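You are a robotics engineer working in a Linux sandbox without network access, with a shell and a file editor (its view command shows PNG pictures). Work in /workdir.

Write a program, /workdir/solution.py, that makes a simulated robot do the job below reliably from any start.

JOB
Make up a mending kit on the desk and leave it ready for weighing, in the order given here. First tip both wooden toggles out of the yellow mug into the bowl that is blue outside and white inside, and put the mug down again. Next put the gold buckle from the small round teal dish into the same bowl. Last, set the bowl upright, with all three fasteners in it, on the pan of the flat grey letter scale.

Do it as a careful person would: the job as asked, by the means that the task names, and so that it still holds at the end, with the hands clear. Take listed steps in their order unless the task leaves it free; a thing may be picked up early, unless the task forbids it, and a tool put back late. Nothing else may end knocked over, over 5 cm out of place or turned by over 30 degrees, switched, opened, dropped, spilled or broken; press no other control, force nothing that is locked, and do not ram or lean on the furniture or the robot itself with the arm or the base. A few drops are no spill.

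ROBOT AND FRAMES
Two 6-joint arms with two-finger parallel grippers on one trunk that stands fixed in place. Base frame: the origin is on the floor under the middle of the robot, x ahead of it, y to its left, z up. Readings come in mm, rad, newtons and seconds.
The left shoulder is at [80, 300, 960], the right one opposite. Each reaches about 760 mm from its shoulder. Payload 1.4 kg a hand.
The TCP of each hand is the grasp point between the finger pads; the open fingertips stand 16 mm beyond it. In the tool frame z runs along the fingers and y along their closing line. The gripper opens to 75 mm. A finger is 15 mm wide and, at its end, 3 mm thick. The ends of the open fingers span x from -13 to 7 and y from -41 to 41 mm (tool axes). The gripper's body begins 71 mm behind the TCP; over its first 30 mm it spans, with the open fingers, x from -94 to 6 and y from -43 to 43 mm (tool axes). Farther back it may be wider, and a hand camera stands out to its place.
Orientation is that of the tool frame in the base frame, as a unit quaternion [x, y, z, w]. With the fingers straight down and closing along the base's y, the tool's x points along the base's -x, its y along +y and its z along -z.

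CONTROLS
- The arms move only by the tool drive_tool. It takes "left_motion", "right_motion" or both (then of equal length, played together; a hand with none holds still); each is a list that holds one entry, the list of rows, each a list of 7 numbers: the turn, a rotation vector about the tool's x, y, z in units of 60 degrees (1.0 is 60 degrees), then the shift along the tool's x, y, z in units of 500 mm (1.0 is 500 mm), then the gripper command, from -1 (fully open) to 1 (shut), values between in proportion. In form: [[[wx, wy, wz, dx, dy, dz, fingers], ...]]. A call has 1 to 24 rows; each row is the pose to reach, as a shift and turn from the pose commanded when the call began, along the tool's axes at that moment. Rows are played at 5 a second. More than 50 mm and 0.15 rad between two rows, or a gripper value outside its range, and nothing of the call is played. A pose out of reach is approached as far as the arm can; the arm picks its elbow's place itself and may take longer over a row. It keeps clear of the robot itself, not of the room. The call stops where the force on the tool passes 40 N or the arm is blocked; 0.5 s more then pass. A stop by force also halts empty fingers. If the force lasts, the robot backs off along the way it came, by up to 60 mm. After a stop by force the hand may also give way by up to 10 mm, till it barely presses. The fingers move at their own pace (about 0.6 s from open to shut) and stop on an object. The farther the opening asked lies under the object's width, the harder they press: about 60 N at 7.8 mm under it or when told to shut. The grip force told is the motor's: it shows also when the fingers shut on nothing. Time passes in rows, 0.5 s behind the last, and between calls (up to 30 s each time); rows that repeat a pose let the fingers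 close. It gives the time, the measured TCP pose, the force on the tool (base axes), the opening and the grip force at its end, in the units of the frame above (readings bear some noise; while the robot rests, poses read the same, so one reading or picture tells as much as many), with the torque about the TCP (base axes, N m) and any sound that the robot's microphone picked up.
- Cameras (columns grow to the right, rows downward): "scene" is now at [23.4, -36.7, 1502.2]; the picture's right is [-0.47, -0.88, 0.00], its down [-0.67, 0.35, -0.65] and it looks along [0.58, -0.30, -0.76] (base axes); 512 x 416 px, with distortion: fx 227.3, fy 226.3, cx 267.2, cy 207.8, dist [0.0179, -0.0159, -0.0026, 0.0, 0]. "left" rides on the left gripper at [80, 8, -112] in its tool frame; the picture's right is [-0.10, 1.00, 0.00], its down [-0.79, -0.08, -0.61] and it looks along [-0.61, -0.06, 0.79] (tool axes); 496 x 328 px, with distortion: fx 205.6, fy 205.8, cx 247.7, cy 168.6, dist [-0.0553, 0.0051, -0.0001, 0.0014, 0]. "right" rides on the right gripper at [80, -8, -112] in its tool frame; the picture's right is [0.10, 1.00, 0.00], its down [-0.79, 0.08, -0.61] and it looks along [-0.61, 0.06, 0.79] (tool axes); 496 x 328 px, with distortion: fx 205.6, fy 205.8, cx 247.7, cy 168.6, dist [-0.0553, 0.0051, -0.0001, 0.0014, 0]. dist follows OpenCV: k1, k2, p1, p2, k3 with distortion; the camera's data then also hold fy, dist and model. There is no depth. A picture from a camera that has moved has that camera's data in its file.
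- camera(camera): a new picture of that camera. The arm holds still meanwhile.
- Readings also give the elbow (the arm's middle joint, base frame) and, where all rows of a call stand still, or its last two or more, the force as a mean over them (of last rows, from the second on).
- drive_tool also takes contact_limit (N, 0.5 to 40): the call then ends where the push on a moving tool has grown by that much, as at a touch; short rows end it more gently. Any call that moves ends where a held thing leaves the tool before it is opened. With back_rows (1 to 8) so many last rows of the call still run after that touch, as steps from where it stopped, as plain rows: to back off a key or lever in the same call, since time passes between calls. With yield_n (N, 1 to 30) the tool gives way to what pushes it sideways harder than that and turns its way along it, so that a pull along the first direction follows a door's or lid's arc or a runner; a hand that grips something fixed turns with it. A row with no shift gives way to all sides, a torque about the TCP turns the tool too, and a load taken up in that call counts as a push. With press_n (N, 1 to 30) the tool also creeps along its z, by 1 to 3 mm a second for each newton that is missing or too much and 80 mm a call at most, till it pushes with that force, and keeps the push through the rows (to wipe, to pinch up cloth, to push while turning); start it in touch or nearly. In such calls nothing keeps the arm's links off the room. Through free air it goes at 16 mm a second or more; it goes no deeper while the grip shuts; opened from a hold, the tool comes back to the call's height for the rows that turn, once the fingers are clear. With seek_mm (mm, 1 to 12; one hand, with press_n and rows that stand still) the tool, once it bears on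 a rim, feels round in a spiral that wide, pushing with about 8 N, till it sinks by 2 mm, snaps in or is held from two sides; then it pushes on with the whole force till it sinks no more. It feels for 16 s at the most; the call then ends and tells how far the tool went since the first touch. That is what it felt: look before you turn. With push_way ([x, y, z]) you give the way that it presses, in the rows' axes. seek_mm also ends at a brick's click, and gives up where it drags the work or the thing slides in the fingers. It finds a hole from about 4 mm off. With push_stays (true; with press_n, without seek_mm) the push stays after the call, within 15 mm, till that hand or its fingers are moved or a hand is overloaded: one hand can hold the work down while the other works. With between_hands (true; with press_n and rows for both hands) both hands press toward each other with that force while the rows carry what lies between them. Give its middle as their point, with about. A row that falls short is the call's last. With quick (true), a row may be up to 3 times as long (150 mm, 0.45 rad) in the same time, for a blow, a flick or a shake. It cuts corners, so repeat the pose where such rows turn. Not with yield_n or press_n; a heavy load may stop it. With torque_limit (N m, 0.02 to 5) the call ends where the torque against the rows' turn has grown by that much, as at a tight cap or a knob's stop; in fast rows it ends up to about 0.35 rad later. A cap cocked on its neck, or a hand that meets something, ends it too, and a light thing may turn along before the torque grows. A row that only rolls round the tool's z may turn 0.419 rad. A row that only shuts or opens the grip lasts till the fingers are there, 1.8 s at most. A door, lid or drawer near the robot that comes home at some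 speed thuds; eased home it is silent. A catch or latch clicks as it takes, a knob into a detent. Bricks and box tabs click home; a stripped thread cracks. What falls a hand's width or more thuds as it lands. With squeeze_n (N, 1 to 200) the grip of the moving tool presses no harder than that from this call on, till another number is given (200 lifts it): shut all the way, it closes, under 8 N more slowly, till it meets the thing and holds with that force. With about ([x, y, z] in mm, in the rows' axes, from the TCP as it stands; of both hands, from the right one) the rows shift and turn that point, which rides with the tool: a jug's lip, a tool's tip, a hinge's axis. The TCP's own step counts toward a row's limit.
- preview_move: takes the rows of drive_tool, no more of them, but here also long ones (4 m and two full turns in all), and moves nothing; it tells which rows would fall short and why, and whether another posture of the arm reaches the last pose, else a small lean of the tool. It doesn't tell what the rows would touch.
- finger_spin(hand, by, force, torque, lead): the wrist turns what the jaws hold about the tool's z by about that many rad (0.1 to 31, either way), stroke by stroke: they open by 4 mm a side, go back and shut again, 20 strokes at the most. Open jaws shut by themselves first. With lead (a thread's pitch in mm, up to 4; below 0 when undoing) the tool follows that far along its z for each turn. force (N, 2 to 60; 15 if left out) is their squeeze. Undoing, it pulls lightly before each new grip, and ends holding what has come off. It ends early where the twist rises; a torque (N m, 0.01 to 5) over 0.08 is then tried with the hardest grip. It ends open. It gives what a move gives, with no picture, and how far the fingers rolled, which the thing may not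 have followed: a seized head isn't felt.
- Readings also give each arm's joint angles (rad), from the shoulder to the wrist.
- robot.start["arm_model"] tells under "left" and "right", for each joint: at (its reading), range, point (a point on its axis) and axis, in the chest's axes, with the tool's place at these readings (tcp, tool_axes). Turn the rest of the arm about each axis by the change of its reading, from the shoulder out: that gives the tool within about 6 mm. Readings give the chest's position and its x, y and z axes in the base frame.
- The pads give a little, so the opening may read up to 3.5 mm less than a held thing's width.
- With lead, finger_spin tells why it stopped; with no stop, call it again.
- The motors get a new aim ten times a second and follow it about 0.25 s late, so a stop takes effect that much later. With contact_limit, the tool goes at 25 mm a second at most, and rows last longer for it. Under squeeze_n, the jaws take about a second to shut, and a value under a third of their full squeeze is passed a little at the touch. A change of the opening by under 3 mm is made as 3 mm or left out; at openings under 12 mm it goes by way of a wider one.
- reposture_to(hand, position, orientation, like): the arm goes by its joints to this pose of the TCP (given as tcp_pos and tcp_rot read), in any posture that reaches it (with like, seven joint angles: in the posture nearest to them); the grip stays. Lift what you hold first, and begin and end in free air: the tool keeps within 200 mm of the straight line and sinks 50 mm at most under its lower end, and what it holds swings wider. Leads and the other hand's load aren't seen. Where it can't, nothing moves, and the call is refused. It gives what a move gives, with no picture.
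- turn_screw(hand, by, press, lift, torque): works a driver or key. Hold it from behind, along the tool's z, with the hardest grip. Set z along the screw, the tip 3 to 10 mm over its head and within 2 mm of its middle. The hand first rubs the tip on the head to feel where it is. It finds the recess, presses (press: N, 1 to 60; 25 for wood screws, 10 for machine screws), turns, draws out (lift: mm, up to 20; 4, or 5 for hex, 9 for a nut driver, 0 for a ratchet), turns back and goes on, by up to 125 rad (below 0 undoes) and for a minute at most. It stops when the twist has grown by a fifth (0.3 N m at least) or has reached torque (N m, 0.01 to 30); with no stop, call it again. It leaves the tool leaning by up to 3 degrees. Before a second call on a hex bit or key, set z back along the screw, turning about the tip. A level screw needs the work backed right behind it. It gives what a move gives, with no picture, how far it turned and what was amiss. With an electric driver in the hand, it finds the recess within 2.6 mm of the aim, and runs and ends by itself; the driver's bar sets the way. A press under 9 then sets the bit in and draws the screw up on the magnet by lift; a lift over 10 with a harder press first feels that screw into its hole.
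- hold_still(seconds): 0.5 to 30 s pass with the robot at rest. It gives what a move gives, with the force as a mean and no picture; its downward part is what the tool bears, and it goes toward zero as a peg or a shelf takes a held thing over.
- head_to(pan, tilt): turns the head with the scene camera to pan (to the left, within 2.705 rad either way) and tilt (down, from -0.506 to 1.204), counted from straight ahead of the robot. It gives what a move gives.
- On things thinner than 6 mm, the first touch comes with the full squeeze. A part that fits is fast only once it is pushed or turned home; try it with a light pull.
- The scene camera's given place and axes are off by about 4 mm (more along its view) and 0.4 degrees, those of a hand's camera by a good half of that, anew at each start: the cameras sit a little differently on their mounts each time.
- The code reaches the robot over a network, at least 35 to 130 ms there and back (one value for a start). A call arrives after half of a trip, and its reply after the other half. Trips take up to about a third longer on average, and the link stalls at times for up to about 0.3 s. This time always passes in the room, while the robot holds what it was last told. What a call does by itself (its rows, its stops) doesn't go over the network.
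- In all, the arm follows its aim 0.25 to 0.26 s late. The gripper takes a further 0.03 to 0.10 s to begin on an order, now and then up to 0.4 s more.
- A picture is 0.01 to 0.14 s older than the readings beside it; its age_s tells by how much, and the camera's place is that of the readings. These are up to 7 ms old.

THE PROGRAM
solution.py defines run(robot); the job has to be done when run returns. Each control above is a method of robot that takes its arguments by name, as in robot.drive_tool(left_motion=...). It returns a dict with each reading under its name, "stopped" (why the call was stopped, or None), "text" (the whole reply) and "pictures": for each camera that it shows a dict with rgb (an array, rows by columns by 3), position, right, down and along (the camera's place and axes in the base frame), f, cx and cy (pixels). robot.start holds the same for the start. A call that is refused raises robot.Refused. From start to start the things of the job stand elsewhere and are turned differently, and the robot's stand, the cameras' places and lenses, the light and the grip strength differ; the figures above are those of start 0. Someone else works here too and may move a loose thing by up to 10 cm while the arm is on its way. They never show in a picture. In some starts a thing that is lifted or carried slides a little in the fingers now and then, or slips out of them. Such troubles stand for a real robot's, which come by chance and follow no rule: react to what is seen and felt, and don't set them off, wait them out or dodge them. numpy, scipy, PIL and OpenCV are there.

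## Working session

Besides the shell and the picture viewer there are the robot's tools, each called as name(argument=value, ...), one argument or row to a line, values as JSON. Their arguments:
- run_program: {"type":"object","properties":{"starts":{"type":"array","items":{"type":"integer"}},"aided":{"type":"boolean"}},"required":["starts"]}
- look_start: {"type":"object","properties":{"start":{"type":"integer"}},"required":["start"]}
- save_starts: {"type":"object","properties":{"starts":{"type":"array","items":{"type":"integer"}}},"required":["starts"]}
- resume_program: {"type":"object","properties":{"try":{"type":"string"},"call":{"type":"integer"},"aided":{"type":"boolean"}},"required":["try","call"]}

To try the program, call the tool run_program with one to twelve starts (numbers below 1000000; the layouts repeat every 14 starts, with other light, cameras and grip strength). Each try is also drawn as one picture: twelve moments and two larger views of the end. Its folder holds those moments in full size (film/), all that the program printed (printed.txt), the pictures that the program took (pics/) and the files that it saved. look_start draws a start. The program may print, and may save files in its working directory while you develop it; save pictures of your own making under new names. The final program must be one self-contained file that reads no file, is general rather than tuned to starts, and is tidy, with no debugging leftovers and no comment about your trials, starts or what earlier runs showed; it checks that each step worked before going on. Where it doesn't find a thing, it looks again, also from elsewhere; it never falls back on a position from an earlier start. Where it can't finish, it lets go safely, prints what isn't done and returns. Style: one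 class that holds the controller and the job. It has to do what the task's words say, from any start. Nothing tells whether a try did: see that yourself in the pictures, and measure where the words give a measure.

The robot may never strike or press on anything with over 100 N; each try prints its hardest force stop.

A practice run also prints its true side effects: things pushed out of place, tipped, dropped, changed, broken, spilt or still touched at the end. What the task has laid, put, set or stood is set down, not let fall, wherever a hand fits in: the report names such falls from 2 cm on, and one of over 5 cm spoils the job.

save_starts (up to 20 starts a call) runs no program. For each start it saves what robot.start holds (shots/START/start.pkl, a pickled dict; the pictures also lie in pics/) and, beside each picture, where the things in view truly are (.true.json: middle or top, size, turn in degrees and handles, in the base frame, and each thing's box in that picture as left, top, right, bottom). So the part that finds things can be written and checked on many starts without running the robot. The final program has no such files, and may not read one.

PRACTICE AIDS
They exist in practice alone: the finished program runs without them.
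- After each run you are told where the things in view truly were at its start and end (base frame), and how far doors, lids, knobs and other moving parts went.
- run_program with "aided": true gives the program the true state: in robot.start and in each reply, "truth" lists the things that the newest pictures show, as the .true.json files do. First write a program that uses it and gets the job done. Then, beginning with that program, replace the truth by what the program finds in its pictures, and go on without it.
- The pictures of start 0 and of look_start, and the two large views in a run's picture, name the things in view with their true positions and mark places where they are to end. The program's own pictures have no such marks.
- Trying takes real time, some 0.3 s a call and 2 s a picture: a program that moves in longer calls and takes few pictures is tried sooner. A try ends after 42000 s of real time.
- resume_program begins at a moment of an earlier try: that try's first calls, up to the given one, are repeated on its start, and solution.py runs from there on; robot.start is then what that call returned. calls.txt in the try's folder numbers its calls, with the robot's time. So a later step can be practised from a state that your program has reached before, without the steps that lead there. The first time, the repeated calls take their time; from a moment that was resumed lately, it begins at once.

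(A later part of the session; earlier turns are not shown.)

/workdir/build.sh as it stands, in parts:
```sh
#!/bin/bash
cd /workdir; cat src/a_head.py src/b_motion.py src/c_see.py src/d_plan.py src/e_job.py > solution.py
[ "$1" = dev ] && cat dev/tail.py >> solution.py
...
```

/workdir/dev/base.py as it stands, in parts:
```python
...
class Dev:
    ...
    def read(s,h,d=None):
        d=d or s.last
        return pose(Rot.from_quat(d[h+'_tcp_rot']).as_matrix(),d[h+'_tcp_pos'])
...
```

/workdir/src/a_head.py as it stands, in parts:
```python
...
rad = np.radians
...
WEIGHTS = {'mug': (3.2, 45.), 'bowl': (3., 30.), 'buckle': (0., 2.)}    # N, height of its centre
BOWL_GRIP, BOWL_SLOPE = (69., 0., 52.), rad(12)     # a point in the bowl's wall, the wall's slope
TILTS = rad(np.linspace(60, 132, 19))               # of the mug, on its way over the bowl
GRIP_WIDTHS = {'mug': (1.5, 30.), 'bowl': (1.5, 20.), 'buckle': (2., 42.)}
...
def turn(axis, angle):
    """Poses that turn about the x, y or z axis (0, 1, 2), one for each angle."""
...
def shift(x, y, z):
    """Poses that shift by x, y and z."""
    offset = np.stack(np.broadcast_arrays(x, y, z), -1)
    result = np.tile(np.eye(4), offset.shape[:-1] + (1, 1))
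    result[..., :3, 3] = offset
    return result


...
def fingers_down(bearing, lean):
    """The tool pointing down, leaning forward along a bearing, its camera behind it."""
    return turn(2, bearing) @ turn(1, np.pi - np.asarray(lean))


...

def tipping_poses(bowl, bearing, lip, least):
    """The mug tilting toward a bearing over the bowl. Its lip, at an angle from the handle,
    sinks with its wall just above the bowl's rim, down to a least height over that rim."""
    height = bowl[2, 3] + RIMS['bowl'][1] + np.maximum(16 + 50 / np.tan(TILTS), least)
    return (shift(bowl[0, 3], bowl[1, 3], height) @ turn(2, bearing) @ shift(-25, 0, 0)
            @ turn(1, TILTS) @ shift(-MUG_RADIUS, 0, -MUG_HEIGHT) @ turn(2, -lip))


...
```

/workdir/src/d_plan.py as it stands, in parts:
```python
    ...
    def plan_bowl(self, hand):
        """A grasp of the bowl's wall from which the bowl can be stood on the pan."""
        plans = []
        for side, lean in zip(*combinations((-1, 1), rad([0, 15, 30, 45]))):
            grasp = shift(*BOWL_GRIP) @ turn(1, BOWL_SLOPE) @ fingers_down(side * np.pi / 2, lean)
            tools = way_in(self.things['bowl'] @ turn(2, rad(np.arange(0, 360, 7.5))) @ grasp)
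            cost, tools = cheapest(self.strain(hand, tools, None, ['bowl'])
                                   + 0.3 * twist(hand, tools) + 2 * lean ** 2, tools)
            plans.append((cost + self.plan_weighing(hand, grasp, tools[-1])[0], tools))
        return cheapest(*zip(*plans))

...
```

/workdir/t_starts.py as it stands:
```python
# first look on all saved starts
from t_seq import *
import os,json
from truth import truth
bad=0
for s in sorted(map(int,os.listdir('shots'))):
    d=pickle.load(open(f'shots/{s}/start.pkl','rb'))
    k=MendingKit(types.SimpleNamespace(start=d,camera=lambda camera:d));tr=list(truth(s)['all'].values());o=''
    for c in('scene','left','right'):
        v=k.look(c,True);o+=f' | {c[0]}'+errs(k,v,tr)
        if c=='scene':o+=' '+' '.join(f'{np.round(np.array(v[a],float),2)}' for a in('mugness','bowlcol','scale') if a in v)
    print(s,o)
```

```bash
cd /workdir && python3 - <<'E'
s=open('src/a_head.py').read()
s=s.replace("""BOWL_GRIP, BOWL_SLOPE = (69., 0., 52.), rad(12)     # a point in the bowl's wall, the wall's slope
""","")
s=s.replace('''def tipping_poses(''','''def bowl_grasp(side, lean):
    """The tool with its pads flat on the bowl's wall, leaning along it to one side (1 or -1)."""
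    return (shift(69.5, -7 * side, 52) @ turn(1, rad(15) - 0.09 * lean)
            @ fingers_down(side * np.pi / 2, lean))


def tipping_poses(''')
open('src/a_head.py','w').write(s)
s=open('src/d_plan.py').read()
s=s.replace("grasp = shift(*BOWL_GRIP) @ turn(1, BOWL_SLOPE) @ fingers_down(side * np.pi / 2, lean)","grasp = bowl_grasp(side, lean)")
open('src/d_plan.py','w').write(s)
E
./build.sh dev; cat t_mock.py | head -60; time python3 t_mock.py | tail -30; python3 t_starts.py | tail -22
```

```text
1464 solution.py
# kinematic dry run: perfect robot, perfect sight; checks planning code paths
import sys,pickle,time,numpy as np,cv2,types
exec(''.join(open(f'src/{f}.py').read() for f in('a_head','b_motion','c_see','d_plan','e_job')))
from truth import truth
np.set_printoptions(precision=0,suppress=True,linewidth=200)
class Mock:
    Refused=type('Refused',(Exception,),{})
    def __init__(s,d): s.start=d;s.r={k:v for k,v in d.items() if k!='pictures'};s.n=0;s.rows=0;s.worst=1e9
    def drive_tool(s,**kw):
        for h in HANDS:
            if h+'_motion' in kw:
                rows=np.array(kw[h+'_motion'][0]);assert 1<=len(rows)<=24
                T0=pose_from(Rotation.from_quat(s.r[h+'_tcp_rot']),s.r[h+'_tcp_pos']) if not hasattr(s,h) else getattr(s,h)
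                for r in rows:
                    T=T0@pose_from(Rotation.from_rotvec(r[:3]*rad(60)),r[3:6]*500);q=joints_for(h,T)
                    q=q+s.k.sag(h,q,s.k.held[h]); s.trace.append((h,q,s.k.held[h]))
                setattr(s,h,T);T=tool_at(h,q);s.r=dict(s.r);s.r[h+'_tcp_pos']=T[:3,3];s.r[h+'_tcp_rot']=Rotation.from_matrix(T[:3,:3]).as_quat()
                s.r[h+'_gripper_width']=max((1-rows[-1,6])*37.5,13);s.n+=1;s.rows+=len(rows)
        s.r['stopped']=None;s.r['text']='';return s.r
class K(MendingKit):
    def look(s,camera,everywhere=False): return dict(name=camera,seen={'mug','bowl','dish','scale','buckle'})
    def find_buckle(s,v): return True
    def gauge(s,h): pass
    def touch_down(s,h): s.slide(h,shift(0,0,-7)@s.aimed_tool(h))
    def plan_upending(s,h):
        c,t=MendingKit.plan_upending(s,h);c2,t2=s.plan_laying(h);L=lambda t:np.degrees(np.arccos(-t[...,2,2])).round();s.o+=f' (grasp {L(s.tool(h))} up {c:.0f} {L(t)} z{t[0,2,3]-760:.0f} lay {L(t2)})';return c,t
    def bowl_contents(s,v): return 2,True
    def pick_up(s,n,p):
        h=MendingKit.pick_up(s,n,p);s.o+=f' {n}:{h}';return h
    def travel(s,h,g):
        s.robot.trace.clear();MendingKit.travel(s,h,g)
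        tr=s.robot.trace;gap=min(s.clearance(h,q,l) for h,q,l in tr[3:]) if len(tr)>3 else 99;m=min(s.margin(h,q,l) for h,q,l in tr)
        top=max([(tool_at(h,q)@l[1])[2,3] for h,q,l in tr if l]+[0])
        s.o+=f' [{gap:.0f},{np.degrees(m):.0f}'+(f',z{top-760:.0f}' if top else '')+']'
def kit(s):
    d=pickle.load(open(f'shots/{s}/start.pkl','rb'));t=truth(s);R=Mock(d);R.trace=[]
    k=K(R);R.k=k;k.o=''
    k.things=dict(mug=shift(*t['mug'],DESK)@turn(2,t['yaw']),bowl=shift(*t['bowl'],DESK),dish=shift(*t['dish'],DESK),scale=shift(*t['scale'],778)@turn(2,t['yaw']+np.pi/2))
    b=t['all']['belt buckle'];k.things['buckle']=shift(*b['centre'][:2],764)@turn(2,rad(b['yaw']));return k
if __name__=='__main__':
  for s in range(14):
    k=kit(s);t0=time.time();k.run();print(s,k.o,k.robot.n,k.robot.rows,f'{time.time()-t0:.1f}s')
The mending kit stands on the scale.
0  [22,25] [28,24] mug:right [14,21,z114] [13,21,z108] [21,23] [22,20] [40,19] buckle:right (grasp 0.0 up 4 [45.] z65 lay [72. 56. 33.]) [22,18,z62] [18,9,z111] [20,23] [33,21] [35,20] bowl:right [14,7,z38] [45,12] 90 452 1.0s
The mending kit stands on the scale.
1  [22,18] [24,18] mug:right [14,20,z128] [12,20,z124] [17,16] [34,15] [39,15] buckle:left (grasp 0.0 up 4 [55.] z77 lay [72. 56. 33.]) [23,16,z75] [20,16,z113] [18,9] [34,9] [27,21] bowl:left [14,4,z56] [35,9] 91 472 0.9s
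The mending kit stands on the scale.
2  [22,21] [25,21] mug:right [16,15,z109] [13,15,z101] [17,19] [22,19] [30,11] buckle:right (grasp 10.0 up 4 [45.] z64 lay [72. 56. 33.]) [23,11,z60] [18,9,z115] [20,19] [34,19] [27,15] bowl:right [13,5,z37] [35,10] 95 468 0.9s
The mending kit stands on the scale.
3  [21,27] [25,15] mug:right [15,1,z121] [20,1,z127] [16,11] [36,11] [40,7] buckle:left (grasp 5.0 up 4 [55.] z76 lay [72. 56. 33.]) [24,8,z74] [16,19,z114] [25,9] [31,9] [27,25] bowl:right [12,3,z37] [35,8] 99 514 0.9s
The mending kit stands on the scale.
4  [22,6] [23,8] mug:left [13,15,z114] [17,15,z112] [26,19] [25,8] [41,8] buckle:left (grasp 1.0 up 4 [55.] z76 lay [72. 56. 33.]) [21,10,z69] [17,9,z106] [20,19] [34,19] [26,17] bowl:left [16,13,z38] [26,11] 91 485 1.5s
The mending kit stands on the scale.
5  [22,16] [26,16] mug:right [15,10,z114] [13,10,z106] [21,18] [23,18] [40,9] buckle:right (grasp 0.0 up 4 [55.] z77 lay [72. 56. 33.]) [23,11,z76] [18,8,z112] [20,18] [34,18] [27,15] bowl:right [13,5,z37] [35,9] 87 455 0.9s
The mending kit stands on the scale.
6  [50,7] [26,7] mug:left [16,9,z111] [12,9,z105] [20,10] [22,10] [40,11] buckle:left (grasp 5.0 up 4 [55.] z77 lay [72. 56. 33.]) [24,12,z75] [17,15,z112] [18,10] [19,10] [27,24] bowl:right [16,-1,z58] [42,7] 90 476 0.9s
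The mending kit stands on the scale.
7  [59,8] [32,8] mug:right [16,11,z110] [12,11,z100] [20,11] [22,11] [37,12] buckle:right (grasp 15.0 up 4 [55.] z77 lay [72. 56. 33.]) [24,11,z72] [17,15,z112] [18,11] [29,11] [27,21] bowl:left [13,6,z36] [35,10] 101 492 0.9s
The mending kit stands on the scale.
8  [22,19] [25,19] mug:right [14,14,z113] [13,14,z106] [17,16] [26,16] [39,6] buckle:right (grasp 5.0 up 4 [55.] z75 lay [72. 56. 33.]) [24,7,z74] [18,10,z113] [20,16] [34,16] [27,17] bowl:right [13,4,z71] [35,8] 91 465 0.9s
The mending kit stands on the scale.
9  [21,7] [23,7] mug:right [16,11,z113] [12,11,z105] [17,12] [22,12] [40,10] buckle:right (grasp 5.0 up 4 [55.] z76 lay [72. 56. 33.]) [24,11,z75] [17,14,z112] [18,12] [31,12] [28,13] bowl:left [14,5,z61] [35,9] 97 490 0.8s
The mending kit stands on the scale.
10  [25,22] [27,6] mug:right [10,9,z121] [13,8,z125] [18,6] [21,13] [41,16] buckle:left (grasp 0.0 up 4 [55.] z77 lay [72. 56. 33.]) [24,15,z75] [17,13,z106] [18,6] [20,6] [25,9] bowl:right [15,9,z42] [43,10] 92 522 1.1s
The mending kit stands on the scale.
11  [22,20] [27,20] mug:right [15,22,z114] [13,22,z108] [20,20] [23,20] [40,14] buckle:right (grasp 0.0 up 4 [65.] z90 lay [72. 56. 33.]) [20,15,z91] [17,8,z112] [20,20] [34,20] [27,14] bowl:right [13,7,z37] [35,11] 91 453 0.9s
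The mending kit stands on the scale.
12  [59,8] [32,8] mug:right [16,12,z113] [12,12,z110] [16,6] [23,6] [31,7] buckle:right (grasp 10.0 up 4 [55.] z75 lay [72. 56. 33.]) [24,6,z73] [18,22,z111] [18,6] [30,6] [28,14] bowl:left [12,3,z36] [35,8] 97 484 0.8s
The mending kit stands on the scale.
13  [45,13] [29,13] mug:left [15,14,z107] [12,14,z100] [17,9] [21,9] [34,12] buckle:left (grasp 0.0 up 4 [55.] z77 lay [72. 56. 33.]) [23,14,z76] [17,12,z114] [19,9] [18,9] [28,17] bowl:right [16,13,z57] [43,9] 97 500 0.9s
0  | s bowl(-4,1) dish(-5,4) mug(-3,4)+4 scale(-1,-0) 0.83 [ 0.   -0.47] 0.95 | l bowl(-3,-1) dish(-5,2) mug(-5,3)+4 | r mug(-5,2)+4
1  | s bowl(-4,-3) dish(-7,-1) mug(0,-3)+4 scale(-1,-3) 0.81 [ 0.02 -0.42] 0.93 | l bowl(6,-4) dish(3,-1) mug(7,-5)+4 | r bowl(5,-5)
2  | s bowl(2,7) dish(2,6) mug(4,10)+4 scale(4,8) 0.86 [-0.08 -0.55] 0.94 | l bowl(-9,5) dish(-12,6) mug(-8,12)+4 | r bowl(-10,4)
3  | s bowl(6,6) dish(3,9) mug(8,8)+5 scale(6,6) 0.86 [ 0.02 -0.84] 0.89 | l bowl(-5,6) dish(-11,8) | r bowl(-5,5)
4  | s bowl(1,-3) dish(1,-4) mug(-1,-1)+7 scale(2,-4) 0.81 [ 0.07 -0.67] 0.85 | l bowl(10,-3) dish(8,-3) | r
5  | s bowl(-0,2) dish(-4,3) mug(0,3)-42 scale(1,3) 0.86 [ 0.1  -0.43] 0.96 | l bowl(4,-0) dish(1,2) mug(3,1)-70 | r bowl(2,-1)
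6  | s bowl(-1,1) dish(0,1) mug(0,0)+5 scale(1,-1) 0.84 [ 0.07 -0.76] 0.9 | l bowl(-1,-1) dish(1,2) | r bowl(-0,-0)
7  | s bowl(5,7) dish(2,9) mug(6,10)+5 scale(6,10) 0.82 [ 0.03 -0.51] 0.95 | l bowl(-5,4) dish(-8,5) mug(-4,8)+5 | r bowl(-6,2)
8  | s bowl(-5,0) dish(-6,0) mug(-4,1)+5 scale(-3,1) 0.83 [ 0.06 -0.66] 0.96 | l | r bowl(1,2)
9  | s bowl(-2,5) dish(-2,4) mug(-4,9)+4 scale(-2,5) 0.76 [-0.04 -0.69] 0.9 | l | r bowl(3,7)
10  | s bowl(4,-5) dish(4,-3) mug(5,-4)+5 scale(7,-6) 0.87 [-0.02 -0.81] 0.95 | l bowl(6,-4) dish(5,-1) | r bowl(6,-2)
11  | s bowl(-2,-2) dish(-4,-2) mug(1,1)-41 scale(-3,-0) 0.86 [ 0.04 -0.43] 0.95 | l bowl(5,-1) dish(3,2) mug(8,2)+49 | r bowl(2,-1)
12  | s bowl(3,7) dish(1,10) mug(4,9)+4 scale(6,9) 0.83 [ 0.09 -0.61] 0.94 | l bowl(10,2) dish(9,6) mug(12,4)+4 | r bowl(9,2)
13  | s bowl(-6,3) dish(-6,2) mug(-3,7)+3 scale(-7,5) 0.82 [-0.05 -0.82] 0.89 | l bowl(-6,3) dish(-6,4) | r bowl(-6,2) mug(-4,4)-1
14  | s bowl(-2,3) dish(-2,5) mug(-2,7)+6 scale(-1,3) 0.85 [ 0.03 -0.71] 0.94 | l bowl(1,0) dish(0,4) mug(1,5)+6 | r mug(-0,4)+6
15  | s bowl(5,-7) dish(2,-4) mug(8,-6)+4 scale(9,-5) 0.85 [ 0.06 -0.42] 0.97 | l bowl(8,-3) dish(5,-1) mug(11,-3)+4 | r bowl(7,-5)
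16  | s bowl(6,-2) dish(6,-0) mug(8,-2)+4 scale(12,-3) 0.87 [ 0.05 -0.42] 0.97 | l bowl(-9,0) dish(-13,3) mug(-8,5)+4 | r bowl(-9,-0)
17  | s bowl(-2,-2) dish(-5,-2) mug(1,1)+5 scale(-2,-2) 0.86 [ 0.06 -0.88] 0.92 | l bowl(-8,1) dish(-13,2) | r bowl(-7,2)
18  | s bowl(3,4) dish(-0,6) mug(3,6)+3 scale(7,6) 0.83 [ 0.04 -0.59] 0.89 | l bowl(9,-3) dish(6,-3) | r
19  | s bowl(-0,0) dish(-3,2) mug(-1,2)-40 scale(1,0) 0.86 [ 0.13 -0.38] 0.96 | l bowl(2,1) dish(-1,3) mug(0,2)-70 | r bowl(-0,3) dish(-1,2)
real	0m13.700s
user	0m13.738s
sys	0m0.151s
```

run_program(
  starts=[115,116,118,122,123,124,125],
  aided=true,
)

```text
start 115: the program ran to its end; ended at 297 s after 202 calls; force stops 0; side effects: letter scale was pushed out of place; picture: runs/021_start115/film.png
truly, at the start (base frame, mm): mug middle [542.0, -210.0, 807.0], turned -177.0 degrees; cereal bowl middle [505.0, -16.0, 794.0], turned 137.0 degrees; belt buckle middle [536.0, 190.0, 766.0], turned -177.0 degrees; letter scale pan top [765.0, -115.0, 778.0], turned -177.0 degrees; trinket dish middle [536.0, 190.0, 771.0], turned -177.0 degrees; thread spool middle [697.0, 350.0, 787.0], turned -134.0 degrees; sewing machine switch middle [730.0, 337.0, 795.0], turned to -0.0 degrees (shut 0.0, open 20.0); sewing speed dial middle [741.0, 369.0, 875.0], turned to 0.0 degrees (shut 0.0, open 70.0); stitch selector middle [741.0, 369.0, 965.0], turned to 0.0 degrees (shut 0.0, open 70.0); ink pad middle [582.0, -589.0, 766.0], turned -87.0 degrees; rubber stamp middle [662.0, -584.0, 794.0], turned -87.0 degrees; flat battery middle [754.0, -453.0, 766.0], turned -173.0 degrees; battery charger middle [784.0, -357.0, 776.0], turned -87.0 degrees; flat battery middle [756.0, -481.0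, 766.0], turned 178.0 degrees; charger contact 1 middle [811.0, -322.0, 790.0], slid to -0.0 (shut 0.0, open 4.0); handwheel middle [820.0, 305.0, 975.0], turned to -0.0 degrees (shut 0.0, open 360.0)
truly, at the end (base frame, mm): mug middle [526.0, -219.0, 807.0], turned -162.0 degrees; cereal bowl middle [509.0, -28.0, 794.0], turned 98.0 degrees; wooden toggle middle [505.0, -24.0, 773.0], turned -172.0 degrees; wooden toggle middle [514.0, -45.0, 773.0], turned 141.0 degrees; belt buckle middle [525.0, -31.0, 776.0], turned 140.0 degrees; letter scale pan top [839.0, -129.0, 778.0], turned 179.0 degrees; trinket dish middle [536.0, 190.0, 771.0], turned -177.0 degrees; thread spool middle [697.0, 350.0, 787.0], turned -134.0 degrees; sewing machine switch middle [730.0, 337.0, 795.0], turned to -0.0 degrees (shut 0.0, open 20.0); empty bobbin middle [687.0, 429.0, 766.0], turned -177.0 degrees; stitch selector middle [741.0, 369.0, 965.0], turned to 0.0 degrees (shut 0.0, open 70.0); ink pad middle [582.0, -589.0, 766.0], turned -87.0 degrees; battery charger middle [784.0, -357.0, 776.0], turned -87.0 degrees; rubber stamp middle [662.0, -584.0, 794.0], turned -87.0 degrees; handwheel middle [820.0, 305.0, 975.0], turned to -0.0 degrees (shut 0.0, open 360.0)
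truly, parts that move: sewing machine switch turns from 0 (shut) to 20 (open) degrees: -0 at the start, -0 to -0 on the way, -0 at the end; sewing speed dial turns from 0 (shut) to 70 (open) degrees: 0 at the start, 0 to 0 on the way, 0 at the end; stitch selector turns from 0 (shut) to 70 (open) degrees: 0 at the start, 0 to 0 on the way, 0 at the end; charger contact 1 slides from 0 (shut) to 4 (open) mm: -0 at the start, -0 to -0 on the way, -0 at the end; handwheel turns from 0 (shut) to 360 (open) degrees: -0 at the start, -0 to -0 on the way, -0 at the end; winder spindle turns from 0 (shut) to 360 (open) degrees: 0 at the start, 0 to 0 on the way, 0 at the end; charger contact 3 slides from 0 (shut) to 4 (open) mm: -0 at the start, -0 to -0 on the way, -0 at the end; letter scale tare button slides from 0 (shut) to 2 (open) mm: -0 at the start, -0 to -0 on the way, -0 at the end
Trouble: the right arm stopped: stopped in row 7 (right hand): the held thing left the tool; the commanded pose is now the measured one
Trouble: the right hand cannot get at the scale
Trouble: the left hand cannot get at the bowl
Trouble: the left hand cannot get at the bowl
Trouble: the left hand cannot get at the bowl
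Trouble: the left hand cannot get at the bowl
Not done: set the bowl on the scale

start 116: the program ran to its end; ended at 142 s after 87 calls; force stops 0; side effects: none; picture: runs/021_start116/film.png
truly, at the start (base frame, mm): mug middle [669.0, 262.0, 807.0], turned -89.0 degrees; cereal bowl middle [490.0, 250.0, 794.0], turned 135.0 degrees; belt buckle middle [268.0, 271.0, 766.0], turned -89.0 degrees; letter scale pan top [581.0, 488.0, 778.0], turned -89.0 degrees; trinket dish middle [268.0, 271.0, 771.0], turned -89.0 degrees; stitch selector middle [97.0, 483.0, 965.0], turned to 0.0 degrees (shut 0.0, open 70.0); handwheel middle [164.0, 559.0, 975.0], turned to -0.0 degrees (shut 0.0, open 360.0); letter scale tare button middle [479.0, 431.0, 779.0], slid to -0.0 (shut 0.0, open 2.0); winder spindle middle [92.0, 557.0, 1033.0], turned to 0.0 degrees (shut 0.0, open 360.0); sewing machine middle [-43.0, 554.0, 926.0], turned 1.0 degrees; letter scale middle [564.0, 488.0, 769.0], turned -89.0 degrees; stapler middle [399.0, 684.0, 776.0], turned -79.0 degrees; stapler arm middle [399.0, 683.0, 801.0], turned to -0.0 degrees (shut 0.0, open 9.0)
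truly, at the end (base frame, mm): mug middle [670.0, 264.0, 807.0], turned -84.0 degrees; cereal bowl middle [593.0, 488.0, 812.0], turned -158.0 degrees; wooden toggle middle [588.0, 495.0, 791.0], turned 92.0 degrees; wooden toggle middle [615.0, 485.0, 791.0], turned -107.0 degrees; belt buckle middle [602.0, 501.0, 795.0], turned 73.0 degrees; letter scale pan top [581.0, 488.0, 778.0], turned -89.0 degrees; letter scale middle [564.0, 488.0, 769.0], turned -89.0 degrees; letter scale tare button middle [479.0, 431.0, 779.0], slid to -0.0 (shut 0.0, open 2.0); stapler arm middle [399.0, 683.0, 801.0], turned to -0.0 degrees (shut 0.0, open 9.0); stapler middle [399.0, 684.0, 776.0], turned -79.0 degrees; battery charger middle [823.0, 499.0, 776.0], turned 1.0 degrees; trinket dish middle [275.0, 273.0, 771.0], turned -89.0 degrees; handwheel middle [164.0, 559.0, 975.0], turned to -0.0 degrees (shut 0.0, open 360.0); battery charger cord middle [795.0, 737.0, 772.0]; thread spool middle [427.0, 732.0, 1227.0], turned -9.0 degrees; flat battery middle [919.0, 466.0, 766.0], turned -85.0 degrees
truly, parts that move: stitch selector turns from 0 (shut) to 70 (open) degrees: 0 at the start, 0 to 0 on the way, 0 at the end; handwheel turns from 0 (shut) to 360 (open) degrees: -0 at the start, -0 to -0 on the way, -0 at the end; letter scale tare button slides from 0 (shut) to 2 (open) mm: -0 at the start, -0 to -0 on the way, -0 at the end; winder spindle turns from 0 (shut) to 360 (open) degrees: 0 at the start, 0 to 0 on the way, 0 at the end; stapler arm turns from 0 (shut) to 9 (open) degrees: -0 at the start, -0 to -0 on the way, -0 at the end; charger contact 1 slides from 0 (shut) to 4 (open) mm: -0 at the start, -0 to -0 on the way, -0 at the end; charger contact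 2 slides from 0 (shut) to 4 (open) mm: -0 at the start, -0 to -0 on the way, -0 at the end; charger contact 3 slides from 0 (shut) to 4 (open) mm: -0 at the start, -0 to -0 on the way, -0 at the end
The mending kit stands on the scale.

start 118: the program ran to its end; ended at 143 s after 89 calls; force stops 0; side effects: none; picture: runs/021_start118/film.png
truly, at the start (base frame, mm): mug middle [507.0, -137.0, 807.0], turned 179.0 degrees; cereal bowl middle [488.0, 23.0, 794.0], turned -25.0 degrees; belt buckle middle [533.0, 262.0, 766.0], turned 179.0 degrees; letter scale pan top [736.0, -60.0, 778.0], turned 179.0 degrees; trinket dish middle [533.0, 262.0, 771.0], turned 179.0 degrees; ink pad middle [516.0, -518.0, 766.0], turned -91.0 degrees; rubber stamp middle [596.0, -519.0, 794.0], turned -91.0 degrees; flat battery middle [699.0, -397.0, 766.0], turned -178.0 degrees; thread spool middle [706.0, 408.0, 787.0], turned -139.0 degrees; flat battery middle [698.0, -425.0, 766.0], turned 174.0 degrees; battery charger middle [736.0, -302.0, 776.0], turned -91.0 degrees; sewing machine switch middle [738.0, 393.0, 795.0], turned to -0.0 degrees (shut 0.0, open 20.0); charger contact 3 middle [765.0, -314.0, 790.0], slid to -0.0 (shut 0.0, open 4.0); charger contact 2 middle [766.0, -292.0, 790.0], slid to -0.0 (shut 0.0, open 4.0); charger contact 4 middle [765.0, -336.0, 790.0], slid to -0.0 (shut 0.0, open 4.0); charger contact 1 middle [766.0, -270.0, 790.0], slid to -0.0 (shut 0.0, open 4.0)
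truly, at the end (base frame, mm): mug middle [509.0, -140.0, 807.0], turned -178.0 degrees; cereal bowl middle [727.0, -54.0, 812.0], turned -44.0 degrees; wooden toggle middle [719.0, -75.0, 791.0], turned 168.0 degrees; wooden toggle middle [709.0, -39.0, 791.0], turned -128.0 degrees; belt buckle middle [736.0, -53.0, 788.0], turned 130.0 degrees; letter scale pan top [736.0, -60.0, 778.0], turned 179.0 degrees; letter scale middle [737.0, -42.0, 769.0], turned 179.0 degrees; trinket dish middle [535.0, 255.0, 771.0], turned 180.0 degrees; letter scale tare button middle [684.0, 45.0, 779.0], slid to -0.0 (shut 0.0, open 2.0); charger contact 1 middle [766.0, -270.0, 790.0], slid to -0.0 (shut 0.0, open 4.0); charger contact 2 middle [766.0, -292.0, 790.0], slid to -0.0 (shut 0.0, open 4.0); battery charger middle [736.0, -302.0, 776.0], turned -91.0 degrees; charger contact 3 middle [765.0, -314.0, 790.0], slid to -0.0 (shut 0.0, open 4.0); charger contact 4 middle [765.0, -336.0, 790.0], slid to -0.0 (shut 0.0, open 4.0); thread spool middle [706.0, 408.0, 787.0], turned -139.0 degrees; stapler middle [940.0, 113.0, 776.0], turned -171.0 degrees
truly, parts that move: sewing machine switch turns from 0 (shut) to 20 (open) degrees: -0 at the start, -0 to -0 on the way, -0 at the end; charger contact 3 slides from 0 (shut) to 4 (open) mm: -0 at the start, -0 to -0 on the way, -0 at the end; charger contact 2 slides from 0 (shut) to 4 (open) mm: -0 at the start, -0 to -0 on the way, -0 at the end; charger contact 4 slides from 0 (shut) to 4 (open) mm: -0 at the start, -0 to -0 on the way, -0 at the end; charger contact 1 slides from 0 (shut) to 4 (open) mm: -0 at the start, -0 to -0 on the way, -0 at the end; letter scale tare button slides from 0 (shut) to 2 (open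) mm: -0 at the start, -0 to -0 on the way, -0 at the end; handwheel turns from 0 (shut) to 360 (open) degrees: -0 at the start, -0 to -0 on the way, -0 at the end; stitch selector turns from 0 (shut) to 70 (open) degrees: 0 at the start, 0 to 0 on the way, 0 at the end
The mending kit stands on the scale.

start 122: the program ran to its end; ended at 155 s after 92 calls; force stops 0; side effects: none; picture: runs/021_start122/film.png
truly, at the start (base frame, mm): mug middle [437.0, -206.0, 807.0], turned -175.0 degrees; cereal bowl middle [433.0, -18.0, 794.0], turned -139.0 degrees; belt buckle middle [417.0, 194.0, 766.0], turned -175.0 degrees; letter scale pan top [656.0, -103.0, 778.0], turned -175.0 degrees; trinket dish middle [417.0, 194.0, 771.0], turned -175.0 degrees; thread spool middle [571.0, 359.0, 787.0], turned -132.0 degrees; sewing speed dial middle [615.0, 380.0, 875.0], turned to 0.0 degrees (shut 0.0, open 70.0); sewing machine switch middle [604.0, 347.0, 795.0], turned to -0.0 degrees (shut 0.0, open 20.0); stitch selector middle [615.0, 380.0, 965.0], turned to 0.0 degrees (shut 0.0, open 70.0); battery charger middle [684.0, -343.0, 776.0], turned -85.0 degrees; handwheel middle [696.0, 319.0, 975.0], turned to -0.0 degrees (shut 0.0, open 360.0); ink pad middle [491.0, -583.0, 766.0], turned -85.0 degrees; charger contact 1 middle [710.0, -308.0, 790.0], slid to -0.0 (shut 0.0, open 4.0); charger contact 2 middle [712.0, -329.0, 790.0], slid to -0.0 (shut 0.0, open 4.0); charger contact 3 middle [714.0, -351.0, 790.0], slid to -0.0 (shut 0.0, open 4.0); winder spindle middle [689.0, 391.0, 1033.0], turned to 0.0 degrees (shut 0.0, open 360.0)
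truly, at the end (base frame, mm): mug middle [448.0, -292.0, 807.0], turned -173.0 degrees; cereal bowl middle [665.0, -108.0, 812.0], turned 111.0 degrees; wooden toggle middle [653.0, -122.0, 791.0], turned -33.0 degrees; wooden toggle middle [656.0, -91.0, 791.0], turned -171.0 degrees; belt buckle middle [646.0, -106.0, 799.0], turned 30.0 degrees; letter scale pan top [656.0, -103.0, 778.0], turned -175.0 degrees; trinket dish middle [417.0, 194.0, 771.0], turned -174.0 degrees; letter scale middle [654.0, -85.0, 769.0], turned -175.0 degrees; letter scale tare button middle [591.0, -5.0, 779.0], slid to -0.0 (shut 0.0, open 2.0); thread spool middle [571.0, 359.0, 787.0], turned -132.0 degrees; sewing machine switch middle [604.0, 347.0, 795.0], turned to -0.0 degrees (shut 0.0, open 20.0); charger contact 1 middle [710.0, -308.0, 790.0], slid to -0.0 (shut 0.0, open 4.0); sewing speed dial middle [615.0, 380.0, 875.0], turned to 0.0 degrees (shut 0.0, open 70.0); charger contact 2 middle [712.0, -329.0, 790.0], slid to -0.0 (shut 0.0, open 4.0); stitch selector middle [615.0, 380.0, 965.0], turned to 0.0 degrees (shut 0.0, open 70.0); battery charger middle [684.0, -343.0, 776.0], turned -85.0 degrees
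truly, parts that move: sewing speed dial turns from 0 (shut) to 70 (open) degrees: 0 at the start, 0 to 0 on the way, 0 at the end; sewing machine switch turns from 0 (shut) to 20 (open) degrees: -0 at the start, -0 to -0 on the way, -0 at the end; stitch selector turns from 0 (shut) to 70 (open) degrees: 0 at the start, 0 to 0 on the way, 0 at the end; handwheel turns from 0 (shut) to 360 (open) degrees: -0 at the start, -0 to -0 on the way, -0 at the end; charger contact 1 slides from 0 (shut) to 4 (open) mm: -0 at the start, -0 to -0 on the way, -0 at the end; charger contact 2 slides from 0 (shut) to 4 (open) mm: -0 at the start, -0 to -0 on the way, -0 at the end; charger contact 3 slides from 0 (shut) to 4 (open) mm: -0 at the start, -0 to -0 on the way, -0 at the end; winder spindle turns from 0 (shut) to 360 (open) degrees: 0 at the start, 0 to 0 on the way, 0 at the end
The mending kit stands on the scale.

start 123: the program ran to its end; ended at 127 s after 82 calls; force stops 0; side effects: none; picture: runs/021_start123/film.png
truly, at the start (base frame, mm): mug middle [599.0, -284.0, 807.0], turned -139.0 degrees; cereal bowl middle [457.0, -132.0, 794.0], turned 114.0 degrees; belt buckle middle [351.0, 30.0, 766.0], turned -139.0 degrees; letter scale pan top [718.0, -74.0, 778.0], turned -139.0 degrees; sewing speed dial middle [405.0, 297.0, 875.0], turned to 0.0 degrees (shut 0.0, open 70.0); thread spool middle [382.0, 255.0, 787.0], turned -97.0 degrees; empty bobbin middle [326.0, 312.0, 766.0], turned -139.0 degrees; stitch selector middle [405.0, 297.0, 965.0], turned to 0.6 degrees (shut 0.0, open 70.0); sewing machine switch middle [416.0, 264.0, 795.0], turned to -0.0 degrees (shut 0.0, open 20.0); sewing machine middle [372.0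, 451.0, 926.0], turned -49.0 degrees; handwheel middle [507.0, 294.0, 975.0], turned to -0.0 degrees (shut 0.0, open 360.0); trinket dish middle [351.0, 30.0, 771.0], turned -139.0 degrees; winder spindle middle [460.0, 348.0, 1033.0], turned to -0.0 degrees (shut 0.0, open 360.0); bobbin cover middle [230.0, 506.0, 830.0], slid to 0.0 (shut 0.0, open 28.0); wound bobbin middle [238.0, 513.0, 822.0], turned -139.0 degrees; presser foot middle [268.0, 540.0, 848.0], slid to -0.0 (shut 0.0, open 6.0)
truly, at the end (base frame, mm): mug middle [599.0, -287.0, 807.0], turned -136.0 degrees; cereal bowl middle [725.0, -77.0, 812.0], turned 94.0 degrees; wooden toggle middle [738.0, -76.0, 791.0], turned 43.0 degrees; wooden toggle middle [735.0, -44.0, 800.0], turned -71.0 degrees; belt buckle middle [743.0, -83.0, 798.0], turned 164.0 degrees; sewing speed dial middle [405.0, 297.0, 875.0], turned to 0.0 degrees (shut 0.0, open 70.0); thread spool middle [382.0, 255.0, 787.0], turned -97.0 degrees; empty bobbin middle [326.0, 312.0, 766.0], turned -139.0 degrees; stitch selector middle [405.0, 297.0, 965.0], turned to 0.5 degrees (shut 0.0, open 70.0); sewing machine switch middle [416.0, 264.0, 795.0], turned to -0.0 degrees (shut 0.0, open 20.0); letter scale tare button middle [608.0, -31.0, 779.0], slid to -0.0 (shut 0.0, open 2.0); letter scale middle [706.0, -60.0, 769.0], turned -139.0 degrees; sewing machine middle [372.0, 451.0, 926.0], turned -49.0 degrees; handwheel middle [507.0, 294.0, 975.0], turned to -0.0 degrees (shut 0.0, open 360.0); winder spindle middle [460.0, 348.0, 1033.0], turned to -0.0 degrees (shut 0.0, open 360.0); trinket dish middle [354.0, 28.0, 771.0], turned -139.0 degrees
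truly, parts that move: sewing speed dial turns from 0 (shut) to 70 (open) degrees: 0 at the start, 0 to 0 on the way, 0 at the end; stitch selector turns from 0 (shut) to 70 (open) degrees: 0.6 at the start, 0.5 to 0.6 on the way, 0.5 at the end; sewing machine switch turns from 0 (shut) to 20 (open) degrees: -0 at the start, -0 to -0 on the way, -0 at the end; handwheel turns from 0 (shut) to 360 (open) degrees: -0 at the start, -0 to -0 on the way, -0 at the end; winder spindle turns from 0 (shut) to 360 (open) degrees: -0 at the start, -0 to -0 on the way, -0 at the end; bobbin cover slides from 0 (shut) to 28 (open) mm: 0 at the start, 0 to 0 on the way, 0 at the end; presser foot slides from 0 (shut) to 6 (open) mm: -0 at the start, -0 to -0 on the way, -0 at the end; letter scale tare button slides from 0 (shut) to 2 (open) mm: -0 at the start, -0 to -0 on the way, -0 at the end
The mending kit stands on the scale.

start 124: the program ran to its end; ended at 138 s after 88 calls; force stops 0; side effects: none; picture: runs/021_start124/film.png
truly, at the start (base frame, mm): mug middle [663.0, -158.0, 807.0], turned -130.0 degrees; cereal bowl middle [561.0, -23.0, 794.0], turned -119.0 degrees; belt buckle middle [367.0, 112.0, 766.0], turned -130.0 degrees; letter scale pan top [746.0, 70.0, 778.0], turned -130.0 degrees; thread spool middle [361.0, 339.0, 787.0], turned -87.0 degrees; stitch selector middle [377.0, 384.0, 965.0], turned to 0.0 degrees (shut 0.0, open 70.0); sewing machine switch middle [393.0, 353.0, 795.0], turned to -0.0 degrees (shut 0.0, open 20.0); empty bobbin middle [296.0, 386.0, 766.0], turned -130.0 degrees; handwheel middle [478.0, 398.0, 975.0], turned to -0.0 degrees (shut 0.0, open 360.0); sewing machine middle [319.0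, 530.0, 926.0], turned -40.0 degrees; trinket dish middle [367.0, 112.0, 771.0], turned -130.0 degrees; stapler middle [737.0, 337.0, 776.0], turned -120.0 degrees; stapler arm middle [737.0, 336.0, 801.0], turned to -0.0 degrees (shut 0.0, open 9.0)
truly, at the end (base frame, mm): mug middle [661.0, -159.0, 807.0], turned -129.0 degrees; cereal bowl middle [734.0, 75.0, 812.0], turned -129.0 degrees; wooden toggle middle [759.0, 79.0, 796.0], turned -150.0 degrees; belt buckle middle [735.0, 70.0, 800.0], turned -169.0 degrees; letter scale pan top [746.0, 70.0, 778.0], turned -130.0 degrees; letter scale tare button middle [631.0, 94.0, 779.0], slid to -0.0 (shut 0.0, open 2.0); letter scale middle [732.0, 81.0, 769.0], turned -130.0 degrees; stapler arm middle [737.0, 336.0, 801.0], turned to -0.0 degrees (shut 0.0, open 9.0); stapler middle [737.0, 337.0, 776.0], turned -120.0 degrees; trinket dish middle [368.0, 112.0, 771.0], turned -130.0 degrees; battery charger middle [935.0, -81.0, 776.0], turned -40.0 degrees; sewing machine switch middle [393.0, 353.0, 795.0], turned to -0.0 degrees (shut 0.0, open 20.0); thread spool middle [361.0, 339.0, 787.0], turned -87.0 degrees; thread spool middle [790.0, 355.0, 1227.0], turned -50.0 degrees; winder spindle middle [422.0, 444.0, 1033.0], turned to 0.0 degrees (shut 0.0, open 360.0); thread spool middle [837.0, 365.0, 1227.0], turned -88.0 degrees
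truly, parts that move: stitch selector turns from 0 (shut) to 70 (open) degrees: 0 at the start, 0 to 0 on the way, 0 at the end; sewing machine switch turns from 0 (shut) to 20 (open) degrees: -0 at the start, -0 to -0 on the way, -0 at the end; handwheel turns from 0 (shut) to 360 (open) degrees: -0 at the start, -0 to -0 on the way, -0 at the end; stapler arm turns from 0 (shut) to 9 (open) degrees: -0 at the start, -0 to -0 on the way, -0 at the end; sewing speed dial turns from 0 (shut) to 70 (open) degrees: 0 at the start, 0 to 0 on the way, 0 at the end; charger contact 1 slides from 0 (shut) to 4 (open) mm: -0 at the start, -0 to -0 on the way, -0 at the end; charger contact 2 slides from 0 (shut) to 4 (open) mm: -0 at the start, -0 to -0 on the way, -0 at the end; letter scale tare button slides from 0 (shut) to 2 (open) mm: -0 at the start, -0 to -0 on the way, -0 at the end
The mending kit stands on the scale.

start 125: the program ran to its end; ended at 151 s after 99 calls; force stops 0; side effects: none; picture: runs/021_start125/film.png
truly, at the start (base frame, mm): mug middle [461.0, -151.0, 807.0], turned 177.0 degrees; cereal bowl middle [494.0, 90.0, 794.0], turned -84.0 degrees; belt buckle middle [502.0, 247.0, 766.0], turned 177.0 degrees; letter scale pan top [693.0, -82.0, 778.0], turned 177.0 degrees; trinket dish middle [502.0, 247.0, 771.0], turned 177.0 degrees; ink pad middle [457.0, -531.0, 766.0], turned -93.0 degrees; rubber stamp middle [537.0, -536.0, 794.0], turned -93.0 degrees; battery charger middle [684.0, -324.0, 776.0], turned -93.0 degrees; thread spool middle [680.0, 387.0, 787.0], turned -141.0 degrees; charger contact 2 middle [714.0, -315.0, 790.0], slid to -0.0 (shut 0.0, open 4.0); charger contact 1 middle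 [715.0, -293.0, 790.0], slid to -0.0 (shut 0.0, open 4.0); stitch selector middle [727.0, 402.0, 965.0], turned to 0.0 degrees (shut 0.0, open 70.0); payment slip middle [645.0, -562.0, 760.0], turned -93.0 degrees; letter scale tare button middle [644.0, 25.0, 779.0], slid to -0.0 (shut 0.0, open 2.0); letter scale middle [694.0, -64.0, 769.0], turned 177.0 degrees; handwheel middle [797.0, 328.0, 975.0], turned to -0.0 degrees (shut 0.0, open 360.0)
truly, at the end (base frame, mm): mug middle [450.0, -220.0, 807.0], turned 179.0 degrees; cereal bowl middle [693.0, -87.0, 812.0], turned -120.0 degrees; wooden toggle middle [702.0, -86.0, 791.0], turned 112.0 degrees; wooden toggle middle [674.0, -76.0, 791.0], turned 63.0 degrees; belt buckle middle [690.0, -100.0, 793.0], turned 112.0 degrees; letter scale pan top [693.0, -82.0, 778.0], turned 177.0 degrees; trinket dish middle [502.0, 247.0, 771.0], turned 177.0 degrees; letter scale middle [694.0, -64.0, 769.0], turned 177.0 degrees; letter scale tare button middle [644.0, 25.0, 779.0], slid to -0.0 (shut 0.0, open 2.0); charger contact 1 middle [715.0, -293.0, 790.0], slid to -0.0 (shut 0.0, open 4.0); battery charger middle [684.0, -324.0, 776.0], turned -93.0 degrees; thread spool middle [680.0, 387.0, 787.0], turned -141.0 degrees; sewing machine switch middle [711.0, 371.0, 795.0], turned to -0.0 degrees (shut 0.0, open 20.0); flat battery middle [644.0, -417.0, 766.0], turned -180.0 degrees; sewing speed dial middle [726.0, 402.0, 875.0], turned to 0.0 degrees (shut 0.0, open 70.0); stapler arm middle [902.0, 84.0, 801.0], turned to -0.0 degrees (shut 0.0, open 9.0)
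truly, parts that move: charger contact 2 slides from 0 (shut) to 4 (open) mm: -0 at the start, -0 to -0 on the way, -0 at the end; charger contact 1 slides from 0 (shut) to 4 (open) mm: -0 at the start, -0 to -0 on the way, -0 at the end; stitch selector turns from 0 (shut) to 70 (open) degrees: 0 at the start, 0 to 0 on the way, 0 at the end; letter scale tare button slides from 0 (shut) to 2 (open) mm: -0 at the start, -0 to -0 on the way, -0 at the end; handwheel turns from 0 (shut) to 360 (open) degrees: -0 at the start, -0 to -0 on the way, -0 at the end; charger contact 3 slides from 0 (shut) to 4 (open) mm: -0 at the start, -0 to -0 on the way, -0 at the end; charger contact 4 slides from 0 (shut) to 4 (open) mm: -0 at the start, -0 to -0 on the way, -0 at the end; winder spindle turns from 0 (shut) to 360 (open) degrees: 0 at the start, 0 to 0 on the way, 0 at the end
The mending kit stands on the scale.
```

```bash
cd /workdir && cat brief.sh; grep -v "settle\|fingers" runs/021_start115/log.txt | cut -c1-220
```

```text
#!/bin/bash
for d in runs/$1*; do echo "== $d"; grep -E "INHAND|MOVED|GAUGE|STOP|LET GO|SOUND|contents|buckle False|END|offsets" $d/log.txt | sed 's/(array.*float64([^)]*))//' | cut -c1-150; done
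#1 look scene: bowl[0. 1.] dish[1. 4.] mug[2. 3.]+3deg scale[3. 1.] (scale 0.90) (mugness 0.84)
PICK mug t 0.0
#4 look right: bowl[-2.  1.] mug[-0.  0.]+1deg (mugness 0.93)
#6 look right: bowl[-4. -1.] mug[-1. -0.]+1deg (mugness 0.95)
#10 look right: bowl[-4. -2.] mug[-2.  0.]+1deg (mugness 0.95)
  INHAND #13 mug tilt-off 1 loc [-16.  -0.  46.] w 13.5
#14 GAUGE [-2.  0.  1.] [-0. -0. -1.] tcp at [64. -0. 62.] (array([44]), array([45]), np.float64(0.00563682295398836)) tilt 1 true 1
  offsets right [ 0.3  0.5 -0.1 -0.8  0.3 -0.5] lean 52 w 13.5
  STOP 15 clock: 19.8 | left_tcp_pos: [398.5, 297.2, 884.5] | left_tcp_rot: [0.004, 1.0, -0.003, 0.003] | left_wrist_force: [-1.0, 0.7, -0.6] | left_wrist_torque: [0.0, 0.01, 0.02] | left_gripper_width: 75.0 | left_grasp
  INHAND #15 mug tilt-off -22 loc [75. 18. 51.] w 0.0
LET GO 15
#22 look scene: bowl[-3. -1.] dish[-2.  1.] mug[-1. -1.]+3deg scale[ 1. -2.] (scale 0.92) (mugness 0.88)
#25 look right: bowl[-3.  1.]
  contents (0, 0) (0, np.False_)
#27 look right: bowl[-2.  2.] dish[-3.  0.]
  contents (0, 0) (0, np.False_)
#29 look right: bowl[-2.  2.] dish[-4.  0.] mug[-3.  0.]+3deg (mugness 0.91)
  contents (0, 0) (0, np.False_)
PICK mug t 42.8
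  MOVED #30 mug [  2. -11.   0.] tcp-to-it 75
#31 look right: bowl[-4.  4.] mug[-3.  3.]-1deg (mugness 0.95)
#37 look right: bowl[-4.  3.] mug[-3.  4.]-1deg (mugness 0.95)
#45 look right: mug[-4.  4.]-1deg (mugness 0.94)
  INHAND #52 mug tilt-off -2 loc [-27.  -7.  47.] w 13.8
#53 GAUGE [ 7.  0. -1.] [-1.  2.  0.] tcp at [71. -0. 56.] (array([39]), array([40]), np.float64(0.013785018902952953)) tilt 0 true 1
  offsets right [ 1.2  0.3  0.2 -0.8  1.3  0.7] lean 50 w 13.8
#64 look scene: bowl[-4. -0.] dish[-4.  1.] (scale 0.39)
#65 GAUGE [ 1.  0. -1.] [ 0. -0. -2.] tcp at [72. -0. 56.] (array([40]), array([40]), np.float64(0.0348013110098407)) tilt 61 true 59
  INHAND #69 mug tilt-off -6 loc [-42.  -2.  46.] w 13.8
  MOVED #71 bowl [10.  5.  0.] tcp-to-it 239
  INHAND #71 mug tilt-off -0 loc [-28.  -4.  48.] w 13.8
#76 GAUGE [-0. -0.  0.] [ 0. -2.  1.] tcp at [72. -0. 56.] (array([41]), array([41]), np.float64(0.006766552848161111)) tilt 4 true 4
  MOVED #80 mug [-4. -2. -5.] tcp-to-it 70
#84 look right: bowl[-4.  6.]
  contents (588, 0) (2, np.False_)
PICK buckle t 121.3
#89 look left: bowl[-6.  6.] dish[-11.   6.]
  buckle True 0.67 [527. 196. 764.]
#91 look left: bowl[-6.  6.] dish[-8.  6.]
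  buckle True 0.75 [529. 196. 764.]
  INHAND #99 buckle tilt-off 0 loc [-6. -7. 11.] w 23.1
  offsets left [ 0.5  1.8 -1.4  3.5  0.4  4.9] lean 4 w 23.1
#102 look scene: bowl[-8.  5.] mug[-4.  4.]+4deg scale[-4.  3.] (scale 0.90) (mugness 0.87)
#110 look left: bowl[-5.  0.]
  contents (594, 525) (2, np.True_)
PICK bowl t 167.9
#115 look right: bowl[-5.  3.] dish[-7.  1.]
#121 look right: bowl[-3.  3.]
  INHAND #130 bowl tilt-off 5 loc [24. 55. 25.] w 12.0
#131 GAUGE [2. 1. 8.] [-0.  2. 11.] tcp at [ 23. -63.  46.] (array([45]), array([54]), np.float64(0.05712466315655492)) tilt 8 true 8
  INHAND #132 bowl tilt-off 0 loc [23. 56. 27.] w 11.4
  offsets right [ 0.9 -0.   0.2 -0.   1.4 -0.1] lean 45 w 11.4
  MOVED #133 scale [28. -6.  0.] tcp-to-it 149
  MOVED #134 scale [17. -3.  0.] tcp-to-it 153
  INHAND #134 bowl tilt-off 8 loc [27. 62. 16.] w 12.3
  MOVED #135 scale [17. -3.  0.] tcp-to-it 161
  MOVED #136 scale [12. -2.  0.] tcp-to-it 165
#138 look scene: dish[-6.  2.] mug[-3.  3.]+4deg scale[-4. -2.] (scale 0.74) (mugness 0.85)
#139 GAUGE [-4. -0. -1.] [ 1. -9. -3.] tcp at [ 25. -64.  49.] (array([32]), array([52]), np.float64(0.004674023259521785)) tilt 13 true 13
LET GO 139
  INHAND #140 bowl tilt-off 0 loc [25. 60. 19.] w 12.0
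#146 GAUGE [ 0.  1. -3.] [ 2.  2. -1.] tcp at [ 23. -65.  51.] (array([39]), array([50]), np.float64(0.003033284909710883)) tilt 4 true 4
  MOVED #152 bowl [ -6. -13.   0.] tcp-to-it 89
  MOVED #152 buckle [ -7. -16.   0.] tcp-to-it 105
#155 look scene: bowl[-5.  3.] dish[-7.  4.] mug[-3.  4.]+4deg scale[-2.  4.] (scale 0.91) (mugness 0.87)
#158 look left: bowl[-6.  2.]
#159 look scene: bowl[-7.  2.] mug[-2.  3.]+4deg scale[0. 7.] (scale 0.75) (mugness 0.86)
PICK bowl t 235.7
#161 look left: bowl[-7.  2.]
LET GO 161
#167 look scene: bowl[-5.  3.] dish[-7.  4.] mug[-2.  4.]+4deg scale[-2.  4.] (scale 0.91) (mugness 0.86)
#170 look left: bowl[-5.  3.]
#171 look scene: bowl[-7.  2.] mug[-2.  4.]+6deg scale[-0.  4.] (scale 0.73) (mugness 0.85)
PICK bowl t 252.1
#173 look left: bowl[-7.  2.]
LET GO 173
#179 look scene: bowl[-5.  3.] dish[-7.  4.] mug[-3.  4.]+6deg scale[-2.  4.] (scale 0.91) (mugness 0.88)
#182 look left: bowl[-5.  2.]
#183 look scene: bowl[-7.  2.] mug[-2.  4.]+6deg scale[-0.  4.] (scale 0.73) (mugness 0.86)
PICK bowl t 268.5
#185 look left: bowl[-7.  2.]
LET GO 185
#191 look scene: bowl[-5.  3.] dish[-7.  4.] mug[-2.  4.]+6deg scale[-2.  4.] (scale 0.91) (mugness 0.85)
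#194 look left: bowl[-5.  2.]
#195 look scene: bowl[-7.  2.] mug[-2.  4.]+2deg scale[-3.  4.] (scale 0.75) (mugness 0.85)
PICK bowl t 284.9
#197 look left: bowl[-7.  2.]
LET GO 197
END t 296.9 calls 202
```

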